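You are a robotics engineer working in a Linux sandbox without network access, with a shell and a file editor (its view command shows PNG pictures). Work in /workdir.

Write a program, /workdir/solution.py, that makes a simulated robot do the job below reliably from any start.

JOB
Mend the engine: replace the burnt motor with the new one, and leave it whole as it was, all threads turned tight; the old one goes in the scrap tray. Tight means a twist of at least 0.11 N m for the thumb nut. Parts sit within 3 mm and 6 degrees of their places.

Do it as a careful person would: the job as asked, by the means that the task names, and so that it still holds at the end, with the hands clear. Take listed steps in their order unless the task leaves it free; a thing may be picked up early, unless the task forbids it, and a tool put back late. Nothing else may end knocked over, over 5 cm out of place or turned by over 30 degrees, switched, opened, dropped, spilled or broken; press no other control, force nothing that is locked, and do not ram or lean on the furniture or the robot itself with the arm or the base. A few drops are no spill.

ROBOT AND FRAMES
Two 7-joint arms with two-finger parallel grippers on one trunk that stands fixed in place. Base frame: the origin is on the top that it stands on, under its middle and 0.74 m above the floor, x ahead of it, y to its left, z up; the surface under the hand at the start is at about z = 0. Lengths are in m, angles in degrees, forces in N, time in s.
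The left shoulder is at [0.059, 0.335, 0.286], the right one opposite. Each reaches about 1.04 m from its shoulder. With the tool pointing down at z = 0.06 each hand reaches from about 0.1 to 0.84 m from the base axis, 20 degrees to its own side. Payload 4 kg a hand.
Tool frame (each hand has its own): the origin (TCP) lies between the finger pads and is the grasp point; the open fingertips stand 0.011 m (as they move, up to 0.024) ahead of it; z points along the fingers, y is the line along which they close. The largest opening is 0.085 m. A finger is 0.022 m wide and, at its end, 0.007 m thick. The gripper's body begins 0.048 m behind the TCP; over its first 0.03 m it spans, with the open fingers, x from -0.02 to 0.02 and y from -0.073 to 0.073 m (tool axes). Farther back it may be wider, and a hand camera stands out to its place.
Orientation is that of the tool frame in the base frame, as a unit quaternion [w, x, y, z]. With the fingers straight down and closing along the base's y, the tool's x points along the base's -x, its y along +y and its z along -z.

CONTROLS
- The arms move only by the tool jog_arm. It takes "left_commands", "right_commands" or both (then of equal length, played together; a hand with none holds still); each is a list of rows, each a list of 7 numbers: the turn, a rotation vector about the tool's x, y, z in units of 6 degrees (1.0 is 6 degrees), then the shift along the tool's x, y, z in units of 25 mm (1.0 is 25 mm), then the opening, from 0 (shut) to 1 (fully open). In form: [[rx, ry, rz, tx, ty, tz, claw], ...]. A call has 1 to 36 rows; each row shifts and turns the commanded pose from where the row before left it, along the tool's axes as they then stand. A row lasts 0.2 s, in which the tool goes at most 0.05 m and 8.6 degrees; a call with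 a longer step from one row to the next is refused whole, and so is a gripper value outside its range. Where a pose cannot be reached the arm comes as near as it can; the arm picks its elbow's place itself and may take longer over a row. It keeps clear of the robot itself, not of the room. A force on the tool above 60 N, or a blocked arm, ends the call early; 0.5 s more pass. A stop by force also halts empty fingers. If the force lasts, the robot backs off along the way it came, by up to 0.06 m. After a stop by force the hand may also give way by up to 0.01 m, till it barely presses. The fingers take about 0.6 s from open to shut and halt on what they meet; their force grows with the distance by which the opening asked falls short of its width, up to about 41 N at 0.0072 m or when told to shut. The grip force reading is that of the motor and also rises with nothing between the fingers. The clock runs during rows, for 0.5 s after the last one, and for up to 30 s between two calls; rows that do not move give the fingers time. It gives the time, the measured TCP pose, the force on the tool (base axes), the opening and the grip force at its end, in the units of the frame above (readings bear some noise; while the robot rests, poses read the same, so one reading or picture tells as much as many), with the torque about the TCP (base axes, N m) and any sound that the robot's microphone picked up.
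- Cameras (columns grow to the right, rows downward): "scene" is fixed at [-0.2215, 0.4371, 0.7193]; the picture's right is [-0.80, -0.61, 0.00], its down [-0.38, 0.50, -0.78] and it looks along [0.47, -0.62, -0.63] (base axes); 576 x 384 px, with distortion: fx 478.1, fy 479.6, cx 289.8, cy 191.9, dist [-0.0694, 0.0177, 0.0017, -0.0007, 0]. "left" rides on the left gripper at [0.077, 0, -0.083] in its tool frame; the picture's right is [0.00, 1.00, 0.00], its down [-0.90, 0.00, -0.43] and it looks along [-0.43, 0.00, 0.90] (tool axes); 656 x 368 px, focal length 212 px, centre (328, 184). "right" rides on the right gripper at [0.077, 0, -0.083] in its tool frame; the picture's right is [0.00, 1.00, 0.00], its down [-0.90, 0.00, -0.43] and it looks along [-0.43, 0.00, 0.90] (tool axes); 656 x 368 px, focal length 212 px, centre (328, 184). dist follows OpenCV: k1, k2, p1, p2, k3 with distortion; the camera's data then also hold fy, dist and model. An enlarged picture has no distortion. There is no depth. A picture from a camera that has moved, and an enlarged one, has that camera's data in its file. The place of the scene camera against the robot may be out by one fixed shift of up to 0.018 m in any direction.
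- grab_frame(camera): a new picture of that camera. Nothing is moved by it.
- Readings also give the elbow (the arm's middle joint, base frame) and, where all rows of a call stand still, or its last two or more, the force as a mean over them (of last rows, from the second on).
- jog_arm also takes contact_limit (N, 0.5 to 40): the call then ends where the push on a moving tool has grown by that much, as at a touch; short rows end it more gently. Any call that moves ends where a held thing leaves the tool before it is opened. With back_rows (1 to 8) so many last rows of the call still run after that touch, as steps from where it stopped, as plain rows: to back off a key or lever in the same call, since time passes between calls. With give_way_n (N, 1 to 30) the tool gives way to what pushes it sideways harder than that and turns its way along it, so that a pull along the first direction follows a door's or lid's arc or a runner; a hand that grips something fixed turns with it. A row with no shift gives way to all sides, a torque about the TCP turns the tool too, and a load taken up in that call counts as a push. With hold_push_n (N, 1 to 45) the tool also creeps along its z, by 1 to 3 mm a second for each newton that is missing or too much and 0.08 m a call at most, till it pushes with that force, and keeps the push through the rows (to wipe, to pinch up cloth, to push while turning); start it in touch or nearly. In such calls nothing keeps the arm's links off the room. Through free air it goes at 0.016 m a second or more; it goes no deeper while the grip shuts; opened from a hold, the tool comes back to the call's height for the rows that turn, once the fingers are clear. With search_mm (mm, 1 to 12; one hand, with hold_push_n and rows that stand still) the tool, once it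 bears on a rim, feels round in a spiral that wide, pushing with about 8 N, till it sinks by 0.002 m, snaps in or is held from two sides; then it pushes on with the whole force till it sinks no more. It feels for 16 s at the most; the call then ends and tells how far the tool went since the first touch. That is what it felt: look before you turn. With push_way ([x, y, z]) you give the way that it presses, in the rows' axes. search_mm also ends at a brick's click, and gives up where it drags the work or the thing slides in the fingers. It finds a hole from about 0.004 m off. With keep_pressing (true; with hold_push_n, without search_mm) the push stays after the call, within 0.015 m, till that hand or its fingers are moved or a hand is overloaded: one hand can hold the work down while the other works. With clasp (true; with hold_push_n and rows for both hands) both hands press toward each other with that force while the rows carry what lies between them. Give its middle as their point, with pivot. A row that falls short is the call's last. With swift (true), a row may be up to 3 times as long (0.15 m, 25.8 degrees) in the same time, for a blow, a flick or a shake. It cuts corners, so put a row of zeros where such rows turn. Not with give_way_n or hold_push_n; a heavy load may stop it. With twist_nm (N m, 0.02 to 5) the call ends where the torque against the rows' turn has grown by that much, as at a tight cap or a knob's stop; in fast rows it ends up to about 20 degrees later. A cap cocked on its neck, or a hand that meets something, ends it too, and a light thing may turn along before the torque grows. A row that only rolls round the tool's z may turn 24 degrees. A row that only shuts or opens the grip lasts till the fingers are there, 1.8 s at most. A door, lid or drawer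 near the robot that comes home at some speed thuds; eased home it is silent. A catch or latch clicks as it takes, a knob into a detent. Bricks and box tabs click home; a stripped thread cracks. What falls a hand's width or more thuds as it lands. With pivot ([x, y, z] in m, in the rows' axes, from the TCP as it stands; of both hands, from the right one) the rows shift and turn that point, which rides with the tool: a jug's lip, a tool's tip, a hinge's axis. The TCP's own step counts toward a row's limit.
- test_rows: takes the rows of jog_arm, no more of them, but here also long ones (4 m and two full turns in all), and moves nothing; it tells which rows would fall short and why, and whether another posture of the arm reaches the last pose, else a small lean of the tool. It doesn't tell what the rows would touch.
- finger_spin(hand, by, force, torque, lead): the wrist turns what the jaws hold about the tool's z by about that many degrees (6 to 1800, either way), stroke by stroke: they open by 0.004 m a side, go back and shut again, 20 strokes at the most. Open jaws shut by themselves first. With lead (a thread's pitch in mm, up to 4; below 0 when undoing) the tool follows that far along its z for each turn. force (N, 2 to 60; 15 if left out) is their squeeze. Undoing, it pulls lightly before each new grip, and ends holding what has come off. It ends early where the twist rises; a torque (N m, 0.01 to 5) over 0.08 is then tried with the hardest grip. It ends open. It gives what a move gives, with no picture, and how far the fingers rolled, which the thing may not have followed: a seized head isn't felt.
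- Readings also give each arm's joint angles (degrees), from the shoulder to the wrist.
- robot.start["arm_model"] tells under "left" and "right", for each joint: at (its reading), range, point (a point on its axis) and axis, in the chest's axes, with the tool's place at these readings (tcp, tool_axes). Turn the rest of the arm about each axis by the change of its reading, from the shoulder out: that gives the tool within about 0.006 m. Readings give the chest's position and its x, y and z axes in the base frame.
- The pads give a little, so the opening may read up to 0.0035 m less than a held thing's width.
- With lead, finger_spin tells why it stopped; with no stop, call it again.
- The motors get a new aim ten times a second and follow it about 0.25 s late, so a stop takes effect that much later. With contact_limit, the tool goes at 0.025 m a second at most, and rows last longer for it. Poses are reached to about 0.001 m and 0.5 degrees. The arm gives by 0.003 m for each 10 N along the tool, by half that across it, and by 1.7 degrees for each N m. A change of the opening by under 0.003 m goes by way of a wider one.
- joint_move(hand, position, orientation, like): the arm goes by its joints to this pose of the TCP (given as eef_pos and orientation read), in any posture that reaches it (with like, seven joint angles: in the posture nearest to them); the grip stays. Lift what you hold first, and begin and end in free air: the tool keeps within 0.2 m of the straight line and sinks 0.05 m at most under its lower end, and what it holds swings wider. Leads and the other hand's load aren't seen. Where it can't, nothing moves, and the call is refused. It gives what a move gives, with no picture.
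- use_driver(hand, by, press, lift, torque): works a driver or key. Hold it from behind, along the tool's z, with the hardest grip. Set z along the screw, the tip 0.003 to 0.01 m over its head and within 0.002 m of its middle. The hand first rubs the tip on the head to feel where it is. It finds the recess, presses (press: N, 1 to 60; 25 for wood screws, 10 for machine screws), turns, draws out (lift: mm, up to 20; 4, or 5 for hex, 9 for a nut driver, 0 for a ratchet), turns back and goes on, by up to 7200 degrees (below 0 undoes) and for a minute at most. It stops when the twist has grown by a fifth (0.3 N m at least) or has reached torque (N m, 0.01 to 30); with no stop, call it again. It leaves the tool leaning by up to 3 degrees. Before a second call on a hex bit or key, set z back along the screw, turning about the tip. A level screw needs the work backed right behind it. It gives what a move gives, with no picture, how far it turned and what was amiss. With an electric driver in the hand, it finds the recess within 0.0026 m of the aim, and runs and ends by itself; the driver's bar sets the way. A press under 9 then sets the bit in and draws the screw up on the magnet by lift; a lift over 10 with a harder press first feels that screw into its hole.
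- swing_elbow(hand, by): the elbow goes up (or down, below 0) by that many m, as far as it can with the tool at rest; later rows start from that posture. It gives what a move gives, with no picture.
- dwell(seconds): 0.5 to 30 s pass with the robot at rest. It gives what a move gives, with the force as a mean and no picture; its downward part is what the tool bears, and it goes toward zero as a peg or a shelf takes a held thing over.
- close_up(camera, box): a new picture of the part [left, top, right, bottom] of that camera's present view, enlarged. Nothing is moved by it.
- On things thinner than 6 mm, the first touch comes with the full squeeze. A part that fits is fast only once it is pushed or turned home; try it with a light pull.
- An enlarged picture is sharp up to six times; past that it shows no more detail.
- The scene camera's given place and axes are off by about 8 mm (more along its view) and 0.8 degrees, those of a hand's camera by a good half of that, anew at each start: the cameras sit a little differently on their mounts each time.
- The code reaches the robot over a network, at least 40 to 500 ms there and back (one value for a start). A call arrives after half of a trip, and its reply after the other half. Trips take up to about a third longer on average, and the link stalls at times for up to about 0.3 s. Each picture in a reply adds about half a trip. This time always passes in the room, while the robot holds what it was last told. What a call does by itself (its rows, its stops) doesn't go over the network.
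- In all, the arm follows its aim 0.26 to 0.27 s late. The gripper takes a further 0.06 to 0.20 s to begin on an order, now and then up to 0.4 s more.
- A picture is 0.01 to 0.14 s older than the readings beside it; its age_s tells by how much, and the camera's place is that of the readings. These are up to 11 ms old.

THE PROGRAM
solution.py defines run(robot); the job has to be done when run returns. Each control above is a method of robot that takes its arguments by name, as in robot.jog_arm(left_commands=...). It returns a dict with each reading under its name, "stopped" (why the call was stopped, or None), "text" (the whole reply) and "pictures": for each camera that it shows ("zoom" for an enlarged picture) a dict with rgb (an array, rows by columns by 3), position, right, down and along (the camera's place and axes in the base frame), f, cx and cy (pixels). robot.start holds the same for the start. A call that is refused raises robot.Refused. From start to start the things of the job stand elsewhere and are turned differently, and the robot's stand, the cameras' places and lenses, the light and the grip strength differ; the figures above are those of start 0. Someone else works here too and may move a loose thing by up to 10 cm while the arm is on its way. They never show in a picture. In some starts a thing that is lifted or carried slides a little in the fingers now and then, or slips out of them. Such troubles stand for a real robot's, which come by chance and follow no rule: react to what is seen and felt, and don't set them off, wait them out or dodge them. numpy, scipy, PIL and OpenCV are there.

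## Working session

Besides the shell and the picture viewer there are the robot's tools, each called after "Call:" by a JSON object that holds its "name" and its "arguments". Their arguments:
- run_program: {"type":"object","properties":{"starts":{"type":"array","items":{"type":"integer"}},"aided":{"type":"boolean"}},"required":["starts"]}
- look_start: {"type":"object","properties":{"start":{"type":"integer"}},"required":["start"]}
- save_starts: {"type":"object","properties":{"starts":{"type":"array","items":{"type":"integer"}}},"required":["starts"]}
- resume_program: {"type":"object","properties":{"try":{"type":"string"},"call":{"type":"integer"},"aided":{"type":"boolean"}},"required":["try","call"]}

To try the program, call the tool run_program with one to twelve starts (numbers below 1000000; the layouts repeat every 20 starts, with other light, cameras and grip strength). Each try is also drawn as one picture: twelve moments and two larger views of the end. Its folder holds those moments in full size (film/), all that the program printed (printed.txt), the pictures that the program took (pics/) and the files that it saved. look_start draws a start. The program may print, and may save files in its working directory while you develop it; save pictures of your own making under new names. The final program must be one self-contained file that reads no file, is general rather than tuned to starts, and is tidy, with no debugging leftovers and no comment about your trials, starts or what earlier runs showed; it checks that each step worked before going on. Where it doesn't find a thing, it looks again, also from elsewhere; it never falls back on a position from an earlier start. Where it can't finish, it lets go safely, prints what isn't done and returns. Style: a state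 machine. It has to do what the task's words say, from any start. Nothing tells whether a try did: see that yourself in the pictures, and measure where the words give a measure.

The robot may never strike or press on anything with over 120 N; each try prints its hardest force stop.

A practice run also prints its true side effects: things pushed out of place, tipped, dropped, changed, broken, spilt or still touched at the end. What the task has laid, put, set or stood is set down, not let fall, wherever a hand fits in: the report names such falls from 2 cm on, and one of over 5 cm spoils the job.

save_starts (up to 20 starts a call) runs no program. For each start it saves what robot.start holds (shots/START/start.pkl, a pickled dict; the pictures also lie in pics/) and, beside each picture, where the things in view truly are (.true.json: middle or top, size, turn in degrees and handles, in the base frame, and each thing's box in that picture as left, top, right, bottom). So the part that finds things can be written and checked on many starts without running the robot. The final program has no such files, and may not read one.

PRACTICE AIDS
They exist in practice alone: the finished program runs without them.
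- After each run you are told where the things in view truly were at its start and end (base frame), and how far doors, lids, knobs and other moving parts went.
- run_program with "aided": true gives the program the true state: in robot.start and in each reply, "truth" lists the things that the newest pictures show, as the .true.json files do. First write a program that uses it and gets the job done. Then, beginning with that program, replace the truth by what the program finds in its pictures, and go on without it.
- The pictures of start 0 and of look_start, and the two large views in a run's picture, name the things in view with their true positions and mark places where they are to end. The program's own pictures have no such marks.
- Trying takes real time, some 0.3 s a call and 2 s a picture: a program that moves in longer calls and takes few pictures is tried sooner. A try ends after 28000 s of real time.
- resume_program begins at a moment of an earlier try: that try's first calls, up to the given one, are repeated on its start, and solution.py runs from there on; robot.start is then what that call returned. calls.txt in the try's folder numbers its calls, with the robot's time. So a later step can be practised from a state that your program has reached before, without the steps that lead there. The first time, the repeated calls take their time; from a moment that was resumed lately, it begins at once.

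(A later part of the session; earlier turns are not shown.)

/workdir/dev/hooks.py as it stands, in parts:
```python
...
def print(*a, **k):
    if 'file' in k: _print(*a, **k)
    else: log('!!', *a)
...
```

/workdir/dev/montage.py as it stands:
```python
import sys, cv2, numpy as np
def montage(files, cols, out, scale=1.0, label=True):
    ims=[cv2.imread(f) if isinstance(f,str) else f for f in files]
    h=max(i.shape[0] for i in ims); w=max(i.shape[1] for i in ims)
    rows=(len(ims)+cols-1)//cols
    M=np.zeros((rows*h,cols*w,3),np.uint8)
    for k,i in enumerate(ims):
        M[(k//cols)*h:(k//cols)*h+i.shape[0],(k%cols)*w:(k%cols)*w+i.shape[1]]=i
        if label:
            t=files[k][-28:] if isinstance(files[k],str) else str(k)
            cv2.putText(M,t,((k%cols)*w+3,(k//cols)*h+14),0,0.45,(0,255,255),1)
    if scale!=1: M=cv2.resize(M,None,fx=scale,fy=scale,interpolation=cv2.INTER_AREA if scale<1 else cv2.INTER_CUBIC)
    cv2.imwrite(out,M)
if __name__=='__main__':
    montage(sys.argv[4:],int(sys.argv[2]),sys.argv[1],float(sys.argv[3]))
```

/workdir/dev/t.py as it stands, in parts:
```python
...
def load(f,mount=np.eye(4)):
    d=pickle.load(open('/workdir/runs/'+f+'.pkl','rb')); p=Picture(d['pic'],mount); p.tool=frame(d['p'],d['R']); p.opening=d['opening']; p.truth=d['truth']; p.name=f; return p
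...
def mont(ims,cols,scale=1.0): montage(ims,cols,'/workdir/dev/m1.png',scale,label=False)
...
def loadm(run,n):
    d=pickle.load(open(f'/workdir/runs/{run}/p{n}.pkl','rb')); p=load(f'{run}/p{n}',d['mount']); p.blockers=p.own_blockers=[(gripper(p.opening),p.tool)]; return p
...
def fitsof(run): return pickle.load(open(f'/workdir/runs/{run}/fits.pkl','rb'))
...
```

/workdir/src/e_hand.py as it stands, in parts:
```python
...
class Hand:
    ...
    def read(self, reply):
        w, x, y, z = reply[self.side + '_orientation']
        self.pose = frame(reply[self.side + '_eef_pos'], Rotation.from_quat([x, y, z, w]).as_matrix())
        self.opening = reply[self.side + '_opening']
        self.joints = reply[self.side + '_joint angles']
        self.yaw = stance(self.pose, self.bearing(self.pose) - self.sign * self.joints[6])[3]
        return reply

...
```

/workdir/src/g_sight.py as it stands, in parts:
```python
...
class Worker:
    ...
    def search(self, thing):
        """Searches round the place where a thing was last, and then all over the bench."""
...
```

```bash
cd /workdir; cat dev/hooks.py dev/fake.py dev/t.py dev/brief.py | cut -c1-260
```

```text
# ======================================================= development hooks
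import pickle, time, base64, traceback
np.set_printoptions(precision=4, suppress=True, linewidth=200)
LOG = open('log.txt', 'a')
def log(*a): print(*a, file=LOG, flush=True)
NAMES = {'body': ('engine body', (-.033, 0, .042)), 'clamp': ('motor clamp', (0, 0, .0075)), 'ballast block': ('ballast block', (0, 0, .006)),
         'circuit board': ('circuit board', (0, 0, .006)), 'front nut': ('thumb nut', (0, 0, .008)), 'rear nut': ('thumb nut', (0, 0, .008)),
         'new motor': ('new motor', (-.001, 0, .013)), 'burnt motor': ('burnt motor', (-.001, 0, .013)), 'chassis': ('engine chassis', (-.031, 0, .062)),
         'leaflet': ('engine leaflet', (0, 0, .133)), 'scrap tray': ('scrap tray', (0, 0, .01)), 'service board': ('service board', (-.031, 0, .011))}
class Proxy:
    def __init__(s, robot, calls=0): s.r = robot; s.start = robot.start; s.Refused = robot.Refused; s.calls = calls; s.last = robot.start; s.truth = []
    def __getattr__(s, k):
        def f(**a):
            s.calls += 1
            d = STAGE and k == 'jog_arm' and STAGE(s, a)
            try: d = d or getattr(s.r, k)(**a)
            except s.Refused as e: log('    REFUSED', k, str(e)[:200]); raise
            if 'time_s' in d: s.last = d
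            if k == 'close_up': s.truth = d.get('truth', []); s.pic = d['pictures']['zoom']
            if k == 'jog_arm':
                side = 'left' if 'left_commands' in a else 'right'; rows = a.pop(side + '_commands')
                w, x, y, z = d[side + '_orientation']; st = stance(frame(d[side + '_eef_pos'], Rotation.from_quat([x, y, z, w]).as_matrix()), -90)
                log(f"    #{s.calls} {d['time_s']} {side[0]} {len(rows)}r w{rows[-1][6]*85:.0f} {a or ''} at {(st[:3]*1000).round(1)} {st[3:].round(1)} f{d[side+'_ft_force']} tz{d[side+'_ft_torque'][2]} o{d[side+'_opening']*1000:.1f} q{[round(v) for v in d[sid
            elif k == 'test_rows':
                if 'every row is in reach' not in d['text']: log('    test_rows', d['text'][27:200])
            elif k == 'joint_move': log(f"    #{s.calls} {d['time_s']} JOINT_MOVE", d['left_eef_pos'], d['left_joint angles'], d['stopped'])
            elif k == 'finger_spin': log(f"    #{s.calls} {d['time_s']} spin", d['text'].split('truth')[0].split('\n')[-3:], d['left_eef_pos'], d['left_opening'])
            return d
        return f
def versus(thing, pose, truth):
    if pose is None: return 'none'
    name, c = NAMES.get(thing.name, (None, (0, 0, 0))); c = carry(pose, c)
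    s = f"{(c*1000).round(1)} yaw {heading(pose):.1f} tilt {tilt(pose):.1f}"
    t = [t for t in truth if t['name'] == name]
    if t:
        t = min(t, key=lambda t: np.linalg.norm(c - t['centre'])); s += f" | ERR {((c - t['centre'])*1000).round(1)} true yaw {t['yaw']} tilt {t['tilt']}"
    return s
_look, _fits, _step, _calibrate = Worker.look, Worker.fits, Job.step, calibrate
def look(self, *a, **k):
    p = _look(self, *a, **k); p.number = ROBOT.calls; p.truth = ROBOT.truth
    pickle.dump(dict(pic=ROBOT.pic, p=self.hand.pose[:3, 3], R=self.hand.pose[:3, :3], opening=self.hand.opening, truth=ROBOT.truth, mount=self.mount), open(f'p{p.number}.pkl', 'wb'))
    return p
FITS = []
def fits(self, thing, guesses, pictures, freedom, **k):
    t = time.process_time(); r = _fits(self, thing, guesses, pictures, freedom, **k); who = traceback.extract_stack()[-2].name
    log(f"  FIT {who} {thing.name} pics {[p.number for p in pictures]} n {sum(map(len, guesses))} marks {[round(m, 2) for m, _ in r[:4]]}", versus(thing, r[0][1], pictures[-1].truth), f'cpu {time.process_time()-t:.1f}')
    FITS.append(dict(who=who, name=thing.name, pics=[p.number for p in pictures], prior=thing.pose, found=r[:4], freedom=freedom, options=k, held=self.bench.held and self.bench.held.name, poses={t.name: t.pose for t in self.bench.things}))
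    pickle.dump(FITS, open('fits.pkl', 'wb'))
    return r
def calibrate(views, engine):
    m, e = _calibrate(views, engine); log('  CAL', len(views), (m[:3, 3] * 1000).round(1), turn_of(m[:3, :3]).round(2), 'engine', (e[:2, 3] * 1000).round(1), round(heading(e), 2)); return m, e
def snapshot(self):
    b = self.bench
    return dict(things={t.name: {k: getattr(t, k) for k in ('pose', 'last', 'turns', 'tight') if hasattr(t, k)} for t in b.things}, held=b.held and b.held.name, hold=b.hold and tuple(b.hold),
                mount=self.mount, room=b.spare_room and b.spare_room.number, measured=self.engine_measured, width=self.hand.width, calls=ROBOT.calls)
def step(self, state):
    if state is State.PLAN and self.surveyed: pickle.dump(snapshot(self), open(f's{ROBOT.calls}.pkl', 'wb'))
    else: log(f"{state.name} {self.part and self.part.name} #{ROBOT.calls} t {ROBOT.last['time_s']}")
    if STOP and STOP(self, state): return State.DONE
    r = _step(self, state)
    if state is State.PICK and self.bench.held: log('  HOLD', self.bench.hold.width, self.bench.hold.ready, (self.bench.hold.tool[:3, 3] * 1000).round(1), stance(self.bench.hold.tool, 0)[3:].round(1))
    return r
_check = Worker.check_hold
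def check_hold(self):
    before = self.bench.hold; r = _check(self); part = self.bench.held
    log('  HELD', part.name, 'stayed', r, 'ready', self.bench.hold.ready, '| was', versus(part, self.hand.pose @ inverse(before.tool), ROBOT.truth), '| now', versus(part, part.pose, ROBOT.truth).split('|')[-1][:24]); return r
Worker.look, Worker.fits, Job.step, Worker.check_hold = look, fits, step, check_hold
_print = print
def print(*a, **k):
    if 'file' in k: _print(*a, **k)
    else: log('!!', *a)
STOP = SNAP = STAGE = None
def run(robot):
    try: run_(robot)
    except Exception as e: log(traceback.format_exc()); _print('CRASH', repr(e)[:100])
def run_(robot):
    global ROBOT, JOB
    ROBOT = Proxy(robot)
    JOB = job = Job(ROBOT)
    if not SNAP: job.run()
    else:
        s = pickle.loads(base64.b64decode(SNAP)); b = job.bench; ROBOT.calls += s['calls']
        for t in b.things:
            t.__dict__.update(s['things'][t.name])
            if t.name == s['held']: b.held, b.hold = t, Hold(*s['hold'])
        job.mount, job.engine_measured, job.hand.width, job.surveyed = s['mount'], s['measured'], s['width'], True
        s['roompic']['rgb'] = cv2.imdecode(s['roompic']['rgb'], 1); b.spare_room = Picture(s['roompic'], job.mount); b.spare_room.number = s['room']
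        state = State.PLAN
        while state is not State.DONE: state = job.step(state)
    log('END', ROBOT.last['time_s'])
import glob,json,pickle,sys,time,traceback
exec(''.join(open(f).read() for f in sorted(glob.glob('/workdir/src/*.py'))))
np.set_printoptions(precision=3,suppress=True,linewidth=200)
CAM=frame((0.077,0,-0.083),np.c_[(0,1,0),unit(np.array([-0.9026,0,-0.4304])),unit(np.array([-0.4304,0,0.9026]))])
class Fake:
    class Refused(Exception): pass
    def __init__(s,n,motor=None):
        st=pickle.load(open(f'/workdir/shots/{n}/start.pkl','rb')); s.start=st
        T={}
        for f in glob.glob(f'/workdir/shots/{n}/pics/*.true.json'):
            for t in json.load(open(f))['things']: T[t['name']]=t
        s.h={k:Hand(s,k) for k in ('left','right')}; s.t=0; s.open=0.085; s.held=None; s.hits=set(); s.pics=0
        b=s.b=Bench(s.h['left']); y0=0 if n in (5,7,15) else -0.05 if n in (2,4,6,8,9,11,12) else 0.05
        E=shift(0.18,y0-0.031,0,-90); b.chassis.pose=b.board.pose=b.wall.pose=E; b.tray.pose=E@shift(.149,0,.009)
        for p in (b.burnt,*b.stack[1:]): p.pose=b.home(p)
        t=T['engine leaflet']; b.leaflet.pose=shift(*t['centre'][:2],0,t['yaw'])
        x,y,yaw,ti=motor or MOT[n]; c=np.array([[x,y,0.]])
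        rest=b.motor.rests[1] if ti==90 else b.motor.rests[3] if ti==180 else b.motor.rests[0]
        b.motor.pose=shift(x,y,b.floor(c)[0],yaw)@rest
        if 5<ti<40:
            o=[shift(x,y,0,yaw)@b.motor.grounded(twist([0,0,0,*v])) for v in ((ti,0,0),(-ti,0,0),(0,ti,0),(0,-ti,0))]
            b.motor.pose=max(o,key=lambda p:gap_between(NEW_MOTOR,p,[(SERVICE_BOARD,E)]))
    def reply(s,stopped=None,**k):
        d=dict(stopped=stopped,time_s=s.t,text='every row is in reach rose to the torque',**k)
        for side,h in s.h.items():
            x,y,z,w=Rotation.from_matrix(h.pose[:3,:3]).as_quat()
            d.update({side+'_eef_pos':h.pose[:3,3].copy(),side+'_orientation':[w,x,y,z],side+'_opening':s.open if side=='left' else .085,side+'_joint angles':[0]*6+[h.sign*(h.bearing(h.pose)-h.yaw)]})
        return d
    def test_rows(s,**k): return s.reply()
    def finger_spin(s,**k): s.open=0.03; s.held=None; s.t+=10; return s.reply()
    def pic(s,box):
        P=s.h['left'].pose@CAM; k=656/(box[2]-box[0]); s.pics+=1
        return dict(rgb=np.full((368,656,3),128,np.uint8),position=P[:3,3],right=P[:3,0],down=P[:3,1],along=P[:3,2],f=211.5*k,cx=(328-box[0])*k,cy=(184-box[1])*k)
    def grab_frame(s,camera): return s.reply(pictures={'left':s.pic([0,0,656,368])})
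    def close_up(s,camera,box):
        assert box[0]>=0 and box[1]>=0 and box[2]<=656 and box[3]<=368,box
        return s.reply(pictures={'zoom':s.pic(box)})
    def fingers(s,w):
        h=s.h['left']; b=s.b
        if s.held and w>s.open+0.001:
            p=s.held; s.held=None
            if not b.on_engine(p): p.pose=p.settled(p.pose,b.floor(p.middle()[None],p)[0])
        if s.held: return
        if w<s.open:
            for p in (*b.stack[::-1],b.burnt):
                if np.linalg.norm(p.middle()-h.pose[:3,3])>0.08: continue
                g=np.stack(np.meshgrid(np.linspace(-.011,.011,9),np.arange(-.042,.0421,.0005),np.linspace(-.01,fingertip(s.open)+0.001,12)),-1).reshape(-1,3)
                g=g[p.shape.gap(p.pose,carry(h.pose,g))<=1e-5]
                if len(g) and np.ptp(g[:,1])>max(w,0.008): s.open=np.ptp(g[:,1]); s.held=p; s.inh=inverse(h.pose)@p.pose; return
        s.open=w
    def jog_arm(s,contact_limit=None,twist_nm=None,hold_push_n=None,search_mm=None,**k):
        (key,rows),=k.items(); side=key.split('_')[0]; h=s.h[side]; b=s.b; s.t+=0.8
        assert 1<=len(rows)<=36
        for r in rows:
            r=np.array(r); step=np.r_[r[3:6]*.025,r[:3]*6]; roll=np.allclose(step[3:5],0) and np.allclose(step[:2],0)
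            assert np.linalg.norm(step[:3])<=0.05 and np.linalg.norm(step[3:])<=(24 if roll else 8.6),r
            if side=='left': s.fingers(r[6]*.085)
            s.t+=max(0.2,np.linalg.norm(step[:3])/0.025 if contact_limit else 0)
            new=h.pose@twist(step); p=s.held if side=='left' else None
            if p in b.nuts and b.on_engine(p) and p.pose[2,3]<0.1125:
                if abs(step[5])>5:
                    p.turns=max(p.turns+step[5]/360,0)
                    if p.turns>6.1 and twist_nm: p.turns=6.1; return s.reply('twist')
                    h.pose=new; h.yaw=stance(new,h.yaw)[3]; p.pose=p.pose.copy(); p.pose[2,3]=0.106+(6.1-p.turns)*PITCH; s.inh=inverse(new)@p.pose; continue
                if p.turns>0:
                    if contact_limit: return s.reply('contact')
                    p=None
            stop=None
            if p:
                q=new@s.inh
                if b.on_engine(p) and np.linalg.norm((b.home(p)-q)[:2,3])<0.003: low=p.home[2,3]+(0.0049 if p in b.nuts else 0)-q[2,3]
                else: low=b.floor(p.middle(q)[None],p)[0]-p.shape.lowest(q)
                if low>0.0002 and new[2,3]<h.pose[2,3] and contact_limit: new=raised(new,low); stop='contact'
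                p.pose=new@s.inh
                if not b.on_engine(p) and gap_between(p.shape,p.pose,b.others(p))<-0.002: s.hits.add(('load',p.name))
            h.pose=new; h.yaw=stance(new,h.yaw)[3]
            if side=='left':
                if b.hand_room(new,s.open,b.others(s.held))<-0.002: s.hits.add(('hand',JOB.part and JOB.part.name))
                if abs(h.yaw-h.bearing(new))>190 or not 0.243<np.linalg.norm(h.to_wrist(new))<0.73: s.hits.add(('range',JOB.part and JOB.part.name))
            if stop: return s.reply(stop)
        return s.reply()
MOT={0:(.271,.145,155,15),1:(.289,.201,94,90),2:(.287,.147,74,90),3:(.275,.119,138,14),4:(.114,.183,-136,0),5:(.192,.224,-173,0),6:(.138,.149,-74,0),7:(.247,.286,-49,0),8:(.092,.116,61,19),9:(.245,.168,82,0),10:(.303,.145,76,0),11:(.282,.128,90,90),12:(.297,-.
def best_of(shape,guesses,pictures,freedom,blur=0,keep=0,pivot=None):
    if shape in (ENGINE,NUT_PAIR): return [(0.8,R.b.chassis.pose)]
    G=[g for g in guesses if len(g)]
    if not G: return []
    G=np.vstack(G)[:,:3,3]; c=[t for t in R.b.things if t.shape is shape]
    t=min(c,key=lambda t:np.linalg.norm(G-t.pose[:3,3],axis=1).min())
    if shape is NUT and tilt(t.pose)<5:
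        g=[g for g in guesses if len(g)][0][0]
        return [(0.8 if np.linalg.norm(G-t.pose[:3,3],axis=1).min()<0.02 else 0.1,t.pose@shift(yaw=heading(g)-heading(t.pose)))]
    vis=np.mean([p.clear(carry(t.pose,shape.points)).mean() for p in pictures])
    if vis<0.15 and VERB: print('   poor view',t.name,round(vis,2))
    return [(0.8 if np.linalg.norm(G-t.pose[:3,3],axis=1).min()<0.02 else 0.1,t.pose)]
def refine(shape,pose,*a,**k): return pose
Picture.likeness=lambda s,c:np.ones((368,656),np.float32)
def sightings(self,thing,picture,centre,radius):
    t=next(t for t in R.b.things if t.name==thing.name); picture.blockers=picture.own_blockers+self.bench.others(thing)
    return [t.pose] if np.linalg.norm(t.middle()-centre)<radius and picture.clear(t.middle()[None])[0] else []
Worker.sightings=sightings
_step=Job.step
def step(self,state):
    t=time.time(); t0=R.t; r=_step(self,state)
    if state is not State.PLAN:
        TRACE.append(state.name[:3]+':'+(self.part.name[:3] if self.part else ''))
        if VERB or time.time()-t>4: print(f'  {state.name} {self.part and self.part.name} -> {r.name} cpu {time.time()-t:.1f} robot {R.t-t0:.0f} hand',stance(self.hand.pose,self.hand.yaw),self.bench.held and (self.bench.hold.width,self.bench.hold.ready))
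    return r
Job.step=step
VERB='-v' in sys.argv
if __name__=='__main__':
  for a in sys.argv[1:]:
    if a=='-v': continue
    v=eval(a); n,m=(v,None) if isinstance(v,int) else (v[0],v[1:])
    R=Fake(n,m); JOB=Job(R); TRACE=[]; t=time.time()
    try: JOB.run()
    except Exception: traceback.print_exc()
    print(a,'robot',round(R.t),'cpu',round(time.time()-t),'pics',R.pics,'hits',R.hits,[p.name for p in R.b.stack if not R.b.at_home(p)],R.b.scrapped(),' '.join(x for x in TRACE if 'new' in x),flush=True)
import glob,pickle,sys,time
exec(''.join(open(f).read() for f in sorted(glob.glob('/workdir/src/[a-d]_*.py'))))
sys.path.insert(0,'/workdir/dev')
from montage import montage
np.set_printoptions(precision=4,suppress=True,linewidth=200)
def load(f,mount=np.eye(4)):
    d=pickle.load(open('/workdir/runs/'+f+'.pkl','rb')); p=Picture(d['pic'],mount); p.tool=frame(d['p'],d['R']); p.opening=d['opening']; p.truth=d['truth']; p.name=f; return p
def overlay(pic,items,k=1,crop=None):
    im=cv2.resize(pic.rgb[:,:,::-1],None,fx=k,fy=k,interpolation=cv2.INTER_CUBIC)
    allp=[]
    for shape,pose in items:
        e=seen_edges(shape,pose,pic)
        if not len(e): continue
        P=carry(pose,e[:,:3]); d=e[:,3:6]@pose[:3,:3].T*0.0005
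        for a,b in zip(pic.project(P-d),pic.project(P+d)):
            cv2.line(im,tuple(int(v) for v in ((a+.5)*k-.5)*16),tuple(int(v) for v in ((b+.5)*k-.5)*16),(255,0,255),1,cv2.LINE_AA,4); allp.append(a*k)
    if crop and allp:
        c=(np.min(allp,0)+np.max(allp,0))/2; im=cv2.getRectSubPix(im,crop,(float(int(c[0]))+.5*(1-crop[0]%2),float(int(c[1]))+.5*(1-crop[1]%2)))
    cv2.putText(im,getattr(pic,'name','')[-28:],(3,12),0,0.4,(0,255,255),1)
    return im
def mont(ims,cols,scale=1.0): montage(ims,cols,'/workdir/dev/m1.png',scale,label=False)
def six(T): return np.r_[T[:3,3]*1000,turn_of(T[:3,:3])].round(2)
def loadm(run,n):
    d=pickle.load(open(f'/workdir/runs/{run}/p{n}.pkl','rb')); p=load(f'{run}/p{n}',d['mount']); p.blockers=p.own_blockers=[(gripper(p.opening),p.tool)]; return p
SH={'body':BODY,'clamp':CLAMP,'ballast block':BALLAST,'circuit board':CIRCUIT,'front nut':NUT,'rear nut':NUT,'new motor':NEW_MOTOR,'burnt motor':BURNT_MOTOR,'chassis':CHASSIS,'scrap tray':TRAY,'service board':SERVICE_BOARD,'leaflet':LEAFLET,'wall':WALL,'robot'
def fitsof(run): return pickle.load(open(f'/workdir/runs/{run}/fits.pkl','rb'))
def picsof(run,f):
    P=[loadm(run,n) for n in f['pics']]
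    for p in P: p.blockers=p.own_blockers+[(SH[k],v) for k,v in f['poses'].items() if v is not None and k not in (f['name'],f['held'])]
    return P
def show(run,n,k=0):
    f=[f for f in fitsof(run) if f['pics'][-1]==n][-1]
    return [overlay(p,[(SH[f['name']],f['found'][k][1])] if f['found'][k][1] is not None else []) for p in picsof(run,f)]
import sys,re,glob
for d in sorted(sum((glob.glob(f'/workdir/runs/{a}*') if '_' not in a else [f'/workdir/runs/{a}'] for a in sys.argv[1:] if a[0]!='-'),[])):
    out=[]; seen={}; last=''
    for l in open(d+'/log.txt'):
        l=l.rstrip()
        m=re.match(r'([A-Z_]+) (.*) #(\d+) t ([\d.]+)',l)
        if m:
            if m[1] not in('RECOVER','PLAN'):
                last=m[3]
                if '-a' in sys.argv: out.append(f"{m[1][:3].lower()}:{m[2][:3]}")
        elif l.startswith('!!'):
            l=l[3:]
            if 'staged: the' in l or l.startswith('Not done') and out and out[-1].startswith('[Not done'): continue
            l=l.replace('the hand did not get there','X').replace('STAGED DROP','DROP').replace('LAY_ASIDE','LAY').replace(' (left hand)','').replace('The engine is mended, both nuts are tight and the burnt motor is in the scrap tray.','MENDED')
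            key=re.sub(r'\d','',l[:40]); seen[key]=seen.get(key,0)+1
            if seen[key]<=2 or 'DROP' in l: out.append('['+l[:75]+f' #{last}]')
        elif 'JOINT_MOVE' in l: out.append('JM')
        elif l.startswith('END') or 'Error' in l or 'REFUSED' in l: out.append(l[:150])
    print(d.split('/')[-1],' '.join(out),[v for v in seen.values() if v>2] or '','\n')
```

```bash
cd /workdir; python3 dev/brief.py 015 | cut -c1-170 | head -130
```

```text
015_start0 [DROP ballast block near [293. 236. 121.] #166] [PICK, clamp: the fingers met something on the way in #290] END 711.6  

015_start10 [DROP rear nut near [237. 171. 181.] #109] JM [DROP ballast block near [180.  19. 129.] #229] [PICK, ballast block: the hand was held back as it rose #229] [D

015_start11 [DROP front nut near [415. 264. 130.] #62] [DROP circuit board near [520. 378.  18.] #166] [LAY, circuit board: the hand was held back as it rose #166] [DROP 

015_start12 [DROP rear nut near [419. 279.  46.] #109] [LAY, rear nut: it has slipped out of the fingers #109] [DROP body near [613. 372.  52.] #138] [DROP clamp near [33

015_start13 [DROP rear nut near [418. 379.  16.] #113] [LAY, rear nut: the hand was held back as it rose #113] [DROP body near [492. 438. 130.] #133] [DROP ballast block 

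015_start16 [DROP circuit board near [520. 479.  29.] #149] [DROP clamp near [379. 420.  65.] #341] [DROP circuit board near [280. 148. 154.] #429] [DROP rear nut near [2

015_start18 JM JM [DROP circuit board near [452. 436. 103.] #158] [LAY, circuit board: it has slipped out of the fingers #158] [DROP new motor near [ 47.  98. 122.] #263]

015_start2 [DROP body near [324. 190. 188.] #138] [DROP ballast block near [247.  41. 154.] #197] [DROP burnt motor near [ 178. -232.   77.] #274] [SCRAP, burnt motor: it

015_start3 [DROP front nut near [469. 378.  27.] #61] [DROP rear nut near [193. 185. 184.] #113] [DROP body near [179.  50. 174.] #131] [PICK, body: the hand was held bac

015_start5 [DROP front nut near [222.  -3. 155.] #58] [DROP body near [180.   0. 162.] #133] [PICK, body: the hand was held back as it rose #133] [PICK, circuit board: it

015_start7 JM [DROP circuit board near [518. 431.  20.] #155] [LAY, circuit board: the hand was held back as it rose #155] [DROP ballast block near [393. 362.  96.] #175]

015_start9 [DROP body near [388. 264. 179.] #126] [DROP ballast block near [181. -81. 140.] #165] [PICK, ballast block: the hand was held back as it rose #165] [DROP ball
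```

```bash
cd /workdir; cat > dev/leaf.py <<'E'
import sys,glob,pickle,re,numpy as np
# when did the true place of a thing change, by picture number
name=sys.argv[1]
for run in sys.argv[2:]:
    fs=sorted(glob.glob(f'/workdir/runs/{run}/p*.pkl'),key=lambda f:int(re.search(r'p(\d+)\.pkl',f)[1])); prev=None; pn=0; out=[]
    for f in fs:
        n=int(re.search(r'p(\d+)\.pkl',f)[1])
        for t in pickle.load(open(f,'rb'))['truth']:
            if t['name']==name:
                c=np.array(t['centre'])*1000
                if prev is None or np.linalg.norm(c-prev)>1.5: out.append(f"{pn}-{n}:{c.round().astype(int).tolist()} y{t['yaw']} t{t['tilt']}"); prev=c
                pn=n
    print(run,*out)
E
python3 dev/leaf.py "engine leaflet" 015_start2 015_start13 015_start18; grep -h "DROP" runs/015_start2/log.txt runs/015_start13/log.txt runs/015_start18/log.txt | cut -c1-80; grep -n -B9 "fingers met" runs/015_start0/log.txt | cut -c1-220;  grep -n -B5 "fingers met" runs/015_start18/log.txt | cut -c1-220 | tail -14
```

```text
015_start2 0-6:[469, -14, 133] y-107.0 t0 133-148:[476, -17, 133] y-109.0 t0
015_start13 0-4:[463, 74, 133] y-74.0 t0 129-143:[471, 72, 133] y-76.0 t0
015_start18 0-4:[478, 100, 133] y-85.0 t0 20-62:[485, 103, 133] y-87.0 t0 342-349:[501, 106, 133] y-91.0 t0 349-356:[509, 107, 133] y-93.0 t0
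!! STAGED DROP body near [324. 190. 188.]
!! STAGED DROP ballast block near [247.  41. 154.]
!! STAGED DROP burnt motor near [ 178. -232.   77.]
!! STAGED DROP rear nut near [418. 379.  16.]
!! STAGED DROP body near [492. 438. 130.]
!! STAGED DROP ballast block near [315. 289. 155.]
!! STAGED DROP burnt motor near [ 178. -132.  170.]
!! STAGED DROP burnt motor near [204. -74. 140.]
!! STAGED DROP new motor near [180.  17. 154.]
!! STAGED DROP new motor near [179.  18.  89.]
!! STAGED DROP circuit board near [452. 436. 103.]
!! STAGED DROP new motor near [ 47.  98. 122.]
!! STAGED DROP new motor near [315. 504.  45.]
!! STAGED DROP clamp near [238. 187. 133.]
!! STAGED DROP clamp near [244. 190.  47.]
!! STAGED DROP ballast block near [450. 502.  64.]
!! STAGED DROP ballast block near [205.  77. 154.]
267-    #282 499.8 l 6r w40 {'contact_limit': 7} at [178.3  16.8 105.2] [-91.5   0.7   0.1] f[-0.5, 0.0, 0.0] tz0.0 o40.0 q[61, 23, -11, 123, 8, 35, 14] 
268-    #285 501.8 l 3r w85  at [127.8  16.1 193.9] [-89.8   0.2  -0.1] f[0.0, 0.8, -1.2] tz0.03 o85.3 q[65, 11, -14, 118, 4, 52, 8] 
269-    #289 503.6 l 3r w85  at [230.6  18.  192.3] [-89.4   0.1   0.2] f[0.5, 0.5, -1.3] tz-0.03 o85.3 q[53, 15, -10, 112, 3, 53, 25] 
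270-  FIT confirm chassis pics [286, 290] n 76 marks [0.77, 0.77, 0.77] [179.3  47.9  62.5] yaw -90.9 tilt 0.3 | ERR [ 0.3 -0.1  0.5] true yaw -91.0 tilt 0 cpu 0.5
271-  FIT confirm new motor pics [286, 290] n 76 marks [0.62, 0.62, 0.34] [178.5  17.3  55.8] yaw -91.0 tilt 1.6 | ERR [ 0.5 -0.7 -0.2] true yaw -91.0 tilt 0 cpu 0.3
272-PICK clamp #290 t 503.6
273-    #293 508.5 l 15r w40  at [408.6 478.8 114.7] [-89.7  -0.3  -0. ] f[-0.8, 0.4, 0.3] tz0.02 o40.3 q[-16, 25, 10, 115, -7, 40, 120] 
274-  FIT confirm clamp pics [294] n 328 marks [0.93, 0.93, 0.51] [407.  478.9   7.5] yaw -89.7 tilt 0.0 | ERR [ 0.  -0.1 -0.5] true yaw -90.0 tilt 0 cpu 0.2
275-    #295 513.1 l 17r w40 {'contact_limit': 6} at [407.3 477.6  37.3] [-89.7  -0.1  -0.2] f[-0.6, 0.5, 1.0] tz0.03 o40.3 q[-18, 35, 7, 120, -10, 26, 123] stopped in row 17 (left hand): the force on the tool changed by
276:!! PICK, clamp: the fingers met something on the way in
502-  FIT confirm ballast block pics [565, 569] n 76 marks [0.88, 0.88, 0.79] [180.1  20.3  80. ] yaw -90.7 tilt 0.1 | ERR [0.1 0.3 0. ] true yaw -91.0 tilt 180 cpu 0.3
503-PICK circuit board #569 t 919.4
504-    #572 925.5 l 14r w46  at [408.3 420.2 107.1] [-87.4   0.9 -22.8] f[-0.1, -0.5, -0.1] tz-0.01 o46.4 q[-40, 20, -24, 140, -64, -2, 171] 
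505-  FIT confirm circuit board pics [573] n 328 marks [0.49, 0.49, 0.37] [445.8 420.3   9.9] yaw -89.6 tilt 22.9 | ERR [-0.2 -0.7  3.9] true yaw -89.0 tilt 0 cpu 0.2
506-    #574 930.1 l 17r w46 {'contact_limit': 6} at [437.2 420.4  30.8] [-89.8  -0.5 -22.9] f[0.4, 0.0, 1.9] tz-0.01 o46.4 q[-45, 41, -34, 138, -39, -21, 152] stopped in row 17 (left hand): the force on the tool changed
507:!! PICK, circuit board: the fingers met something on the way in
```

```bash
cd /workdir; awk '/#2[0-9] |#3[0-9] |#5[5-9] |#6[0-2] /' runs/015_start18/log.txt | cut -c1-170 | head -40; grep -n "leaflet" runs/015_start18/log.txt | cut -c1-200; awk '/#33[5-9] |#34[0-9] |#35[0-6] /' runs/015_start18/log.txt | cut -c1-170; grep "FIT.*circuit" runs/015_start18/log.txt | cut -c1-200
```

```text
    #21 38.1 l 10r w38 {'contact_limit': 6} at [180.2 -28.6 131.7] [-241.3    0.1    0.1] f[0.1, 1.0, 0.3] tz0.0 o37.6 q[24, 55, -84, 112, 59, 73, 111] 
    #22 40.6 l 1r w15  at [180.  -28.5 131.7] [-241.3   -0.2   -0.1] f[0.0, 0.3, -0.8] tz0.02 o21.9 q[24, 55, -84, 113, 59, 72, 111] 
    #23 45.8 l 17r w15  at [180.2 -28.7 132.2] [-261.2    0.2   -0.1] f[-1.3, 1.1, -1.6] tz0.0 o21.9 q[120, 43, 77, 116, -48, 63, -120] 
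    #24 47.6 l 1r w31  at [180.7 -27.8 132. ] [-261.4    0.1    0.1] f[-0.4, 0.2, 1.2] tz-0.03 o30.6 q[120, 43, 77, 116, -48, 63, -119] 
    #25 52.8 l 16r w31  at [180.6 -28.3 132.8] [-241.5   -0.3    0. ] f[0.2, 0.2, -0.2] tz0.0 o30.6 q[24, 57, -86, 113, 60, 74, 110] 
    #26 53.6 l 1r w31  at [179.5 -28.9 132.1] [-241.1    0.    -0.2] f[-0.8, -0.2, -0.3] tz-0.02 o30.6 q[24, 57, -85, 113, 60, 74, 110] 
    #27 54.5 l 1r w31  at [180.3 -29.4 134. ] [-241.6    0.1   -0.2] f[-0.2, -0.4, 0.1] tz0.01 o30.6 q[24, 57, -86, 112, 60, 74, 111] 
    #28 55.3 l 1r w31  at [179.8 -29.5 132.4] [-241.6    0.     0.5] f[0.2, 0.3, -0.6] tz-0.04 o30.6 q[24, 57, -86, 112, 60, 74, 111] 
    #29 57.0 l 1r w15  at [179.9 -29.1 132.3] [-241.8    0.1    0.2] f[0.7, -0.6, -0.3] tz0.04 o21.6 q[24, 57, -86, 112, 60, 74, 111] 
    #30 62.2 l 17r w15  at [179.2 -28.8 132.4] [-261.2   -0.     0.3] f[-2.2, 3.2, 1.5] tz-0.02 o21.2 q[120, 43, 77, 116, -48, 63, -119] 
    #31 63.8 l 1r w31  at [179.  -28.8 132.4] [-261.1   -0.     0.2] f[-0.6, -0.2, -0.2] tz0.0 o31.6 q[120, 43, 77, 116, -48, 63, -120] 
    #32 69.0 l 16r w31  at [180.7 -29.3 132.6] [-242.4   -0.1    0.2] f[-0.3, 0.5, -0.2] tz0.0 o31.2 q[24, 59, -88, 113, 61, 76, 110] 
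    #33 69.9 l 1r w31  at [179.3 -28.3 133.1] [-241.2   -0.     0.2] f[0.2, -0.7, 0.7] tz-0.02 o31.5 q[24, 58, -87, 113, 61, 76, 109] 
    #34 70.7 l 1r w31  at [179.8 -29.9 134. ] [-241.8    0.3   -0.2] f[0.0, 0.3, 0.0] tz0.02 o31.3 q[24, 58, -87, 112, 61, 77, 110] 
    #35 72.4 l 1r w15  at [179.6 -30.  134. ] [-241.8    0.2   -0.1] f[-3.0, -2.6, -0.2] tz0.0 o21.6 q[24, 58, -87, 112, 61, 76, 110] 
    #36 77.5 l 17r w15  at [180.  -30.  133.8] [-261.6    0.1   -0.1] f[0.2, 1.7, 0.3] tz-0.04 o21.2 q[120, 43, 77, 116, -48, 63, -120] 
    #37 79.0 l 1r w31  at [180.  -30.  133.8] [-261.5    0.    -0.2] f[-0.3, 0.2, 0.8] tz0.01 o31.6 q[120, 43, 77, 116, -48, 63, -120] 
    #38 84.3 l 16r w31  at [179.8 -30.7 134.2] [-242.1    0.3   -0. ] f[-0.7, 0.3, -0.3] tz-0.01 o31.6 q[24, 56, -84, 112, 59, 74, 112] 
    #39 85.2 l 1r w31  at [180.1 -28.9 134.3] [-241.3    0.3   -0.2] f[-0.3, 0.2, -0.3] tz-0.01 o31.6 q[24, 55, -84, 112, 59, 74, 111] 
    #55 134.2 l 17r w15  at [179.6 -28.4 136.9] [-261.9    0.1   -0.4] f[-0.6, -0.3, 0.4] tz0.01 o21.4 q[121, 42, 77, 116, -47, 63, -120] 
    #56 135.5 l 1r w0  at [179.6 -28.5 136.7] [-262.     0.1   -0.4] f[-0.6, -0.2, 0.2] tz-0.02 o21.4 q[121, 42, 77, 116, -47, 63, -120] 
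    #57 137.6 l 7r w0 {'contact_limit': 3.5} at [179.6 -28.7 144. ] [-261.9    0.1   -0.4] f[-0.2, -0.5, -0.3] tz0.01 o21.4 q[122, 42, 78, 115, -46, 64, -121] 
    #58 138.6 l 2r w0 {'contact_limit': 7} at [179.2 -29.3 154.9] [-262.     0.1   -0.4] f[-0.2, 0.2, -0.2] tz-0.01 o21.4 q[122, 41, 79, 114, -45, 65, -122] 
LAY_ASIDE front nut #58 t 138.6
    #61 144.0 l 19r w0  at [470.9 377.8  58.3] [89.8 -0.1 -0.4] f[-0.9, -0.5, -0.7] tz-0.04 o21.4 q[148, -39, 148, 113, 33, 37, -111] 
10:  FIT confirm leaflet pics [4] n 328 marks [0.71, 0.7, 0.66] [480.5 105.5 133.1] yaw -84.9 tilt 0.1 | ERR [2.5 5.5 0.1] true yaw -85.0 tilt 0 cpu 0.1
    #336 587.0 l 3r w85  at [129.6  20.5 192.3] [-90.6   0.2  -0.1] f[-0.7, 0.5, -0.4] tz0.02 o85.2 q[131, 17, 67, 120, -19, 55, 37] 
PICK new motor #337 t 587.0
    #340 592.5 l 18r w80  at [368.3 463.8  88.4] [ 3.6 -2.5 35.3] f[0.9, -0.2, 0.2] tz0.0 o80.6 q[18, 63, 66, 94, -32, 86, 54] 
    #341 593.3 l 1r w80  at [373.8 461.9  92.3] [ 2.8 -1.9 35.1] f[-0.6, -0.3, -0.2] tz-0.01 o80.6 q[19, 63, 66, 94, -32, 87, 53] 
    #343 597.9 l 18r w80 {'contact_limit': 6} at [322.8 458.2  21.2] [ 2.3 -1.6 35.2] f[-0.2, -1.0, 0.1] tz-0.04 o80.6 q[19, 68, 62, 105, -38, 74, 59] 
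    #344 599.7 l 1r w0  at [323.1 458.3  21.3] [ 2.3 -1.5 35.1] f[-0.2, 0.0, 0.0] tz0.03 o64.0 q[19, 68, 62, 105, -38, 74, 59] 
    #345 600.9 l 3r w0 {'contact_limit': 7} at [322.4 458.2  36.3] [ 2.3 -1.5 35. ] f[-0.1, -0.1, -0.3] tz0.0 o64.0 q[20, 66, 64, 105, -36, 75, 59] 
LAY_ASIDE new motor #345 t 600.9
    #348 607.4 l 27r w0  at [325.7 498.4  59.4] [-180.4    0.    49.8] f[-0.6, -0.4, -0.5] tz-0.01 o64.0 q[19, 90, 87, 91, -42, 102, -104] 
    #350 609.9 l 6r w0 {'contact_limit': 5} at [324.  498.5  30.7] [-179.7    0.2   50.2] f[-0.3, 0.7, -0.9] tz0.01 o64.0 q[19, 92, 85, 90, -44, 101, -107] 
    #351 611.7 l 9r w0 {'contact_limit': 4} at [324.1 498.4  24.3] [-179.7    0.    50.3] f[-0.3, 1.1, 0.4] tz0.01 o64.0 q[19, 93, 84, 90, -45, 101, -107] stopped in row 
    #352 613.0 l 1r w80  at [324.1 498.4  24.2] [-179.7    0.    50.3] f[-0.3, 0.2, 0.4] tz-0.01 o79.8 q[19, 93, 84, 90, -45, 101, -107] 
    #353 615.0 l 7r w80 {'contact_limit': 7} at [323.7 498.5  58.8] [-179.7    0.    50.3] f[-0.6, -0.1, -0.3] tz-0.03 o79.8 q[19, 89, 86, 91, -41, 102, -106] 
    #355 616.2 l 2r w80  at [389.5 497.7  79.1] [-179.9    0.1   50.3] f[0.0, -0.5, 0.2] tz0.03 o79.8 q[15, 82, 78, 75, -36, 107, -118] 
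PICK new motor #356 t 616.2
  FIT confirm circuit board pics [155] n 328 marks [0.79, 0.79, 0.28] [181.2  19.5  92.1] yaw -89.9 tilt 0.0 | ERR [0.2 0.5 0.1] true yaw -90.0 tilt 0 cpu 0.2
  FIT sightings circuit board pics [168] n 104490 marks [0.6, 0.6, 0.6, 0.47] [444.4 421.8   6.1] yaw 93.0 tilt 0.0 | ERR [-2.6 -0.2 -3.9] true yaw -87.0 tilt 24 cpu 2.1
  FIT inspect circuit board pics [172, 176] n 11826 marks [0.67, 0.67, 0.67, 0.67] [446.4 421.8  10.1] yaw 92.7 tilt 22.9 | ERR [-0.6 -0.2  0.1] true yaw -87.0 tilt 24 cpu 1.1
  FIT confirm circuit board pics [573] n 328 marks [0.49, 0.49, 0.37] [445.8 420.3   9.9] yaw -89.6 tilt 22.9 | ERR [-0.2 -0.7  3.9] true yaw -89.0 tilt 0 cpu 0.2
  FIT sightings circuit board pics [580] n 109512 marks [0.63, 0.63, 0.63, 0.5] [446.  420.2   6. ] yaw -89.3 tilt 0.0 | ERR [ 0.  -0.8 -0. ] true yaw -89.0 tilt 0 cpu 1.9
  FIT inspect circuit board pics [584, 588] n 11826 marks [0.74, 0.74, 0.66, 0.66] [445.7 420.7   6.1] yaw -89.4 tilt 0.6 | ERR [-0.3 -0.3  0.1] true yaw -89.0 tilt 0 cpu 1.1
  FIT confirm circuit board pics [592] n 328 marks [0.75, 0.75, 0.28] [445.6 420.8   6.1] yaw -89.4 tilt 0.3 | ERR [-0.4 -0.2  0.1] true yaw -89.0 tilt 0 cpu 0.2
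FIT circuit board #596 t 966.4
!! FIT, circuit board: the hand did not get there (stopped in row 14 (left hand): the held thing left the tool; the commanded pose is now the measured one)
  FIT sightings circuit board pics [604] n 95742 marks [0.72, 0.59, 0.59, 0.59] [242.5 106.7  14.6] yaw 98.6 tilt 179.9 | ERR [ 0.5  0.7 -0.4] true yaw -82.0 tilt 180 cpu 1.5
  FIT inspect circuit board pics [608, 612] n 11826 marks [0.77, 0.77, 0.77, 0.55] [242.3 106.8  16.1] yaw 98.4 tilt 178.5 | ERR [0.3 0.8 1.1] true yaw -82.0 tilt 180 cpu 1.0
  FIT sightings circuit board pics [626] n 101898 marks [0.77, 0.77, 0.57, 0.57] [242.5 107.   14.5] yaw 98.4 tilt 180.0 | ERR [ 0.5  1.  -0.5] true yaw -82.0 tilt 180 cpu 1.5
  FIT inspect circuit board pics [630, 634] n 11826 marks [0.79, 0.79, 0.54, 0.53] [242.1 106.6  15.4] yaw 98.4 tilt 178.7 | ERR [0.1 0.6 0.4] true yaw -82.0 tilt 180 cpu 1.0
  FIT sightings circuit board pics [640] n 96876 marks [0.71, 0.71, 0.57, 0.57] [242.1 106.8  14.5] yaw 98.6 tilt 180.0 | ERR [ 0.1  0.8 -0.5] true yaw -82.0 tilt 180 cpu 1.7
  FIT inspect circuit board pics [644, 648] n 11826 marks [0.78, 0.78, 0.56, 0.56] [242.  105.6  15.7] yaw 98.3 tilt 177.9 | ERR [-0.  -0.4  0.7] true yaw -82.0 tilt 180 cpu 0.9
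  FIT sightings circuit board pics [654] n 102060 marks [0.79, 0.79, 0.58, 0.58] [242.3 106.6  14.5] yaw -81.5 tilt 180.0 | ERR [ 0.3  0.6 -0.5] true yaw -82.0 tilt 180 cpu 1.6
  FIT inspect circuit board pics [658, 662] n 11826 marks [0.8, 0.8, 0.54, 0.54] [242.2 106.8  15.2] yaw -81.6 tilt 178.9 | ERR [0.2 0.8 0.2] true yaw -82.0 tilt 180 cpu 1.1
  FIT sightings circuit board pics [668] n 97038 marks [0.7, 0.69, 0.56, 0.45] [242.4 106.8  14.6] yaw -81.4 tilt 180.0 | ERR [ 0.4  0.8 -0.4] true yaw -82.0 tilt 180 cpu 1.8
  FIT inspect circuit board pics [672, 676] n 11826 marks [0.8, 0.8, 0.54, 0.54] [242.7 106.6  14.8] yaw -81.6 tilt 178.8 | ERR [ 0.7  0.6 -0.2] true yaw -82.0 tilt 180 cpu 1.1
  FIT sightings circuit board pics [682] n 102708 marks [0.81, 0.81, 0.58, 0.58] [242.7 106.4  14.5] yaw -81.5 tilt 180.0 | ERR [ 0.7  0.4 -0.5] true yaw -82.0 tilt 180 cpu 1.8
  FIT inspect circuit board pics [686, 690] n 11826 marks [0.73, 0.73, 0.73, 0.52] [242.3 106.7  17.1] yaw 98.4 tilt 177.9 | ERR [0.3 0.7 2.1] true yaw -82.0 tilt 180 cpu 1.1
```

```bash
cd /workdir; cat > dev/x.py <<'E'
exec(open('/workdir/dev/t.py').read())
ims=[loadm('015_start18',n).rgb[:,:,::-1].copy() for n in (4,349,565)]
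f=[f for f in fitsof('015_start18') if f['name']=='ballast block' and f['who']=='confirm'][0]
ims.append(loadm('015_start18',f['pics'][-1]).rgb[:,:,::-1].copy())
mont(ims,2,0.9)
E
python3 dev/x.py
```

```text
(no output)
```

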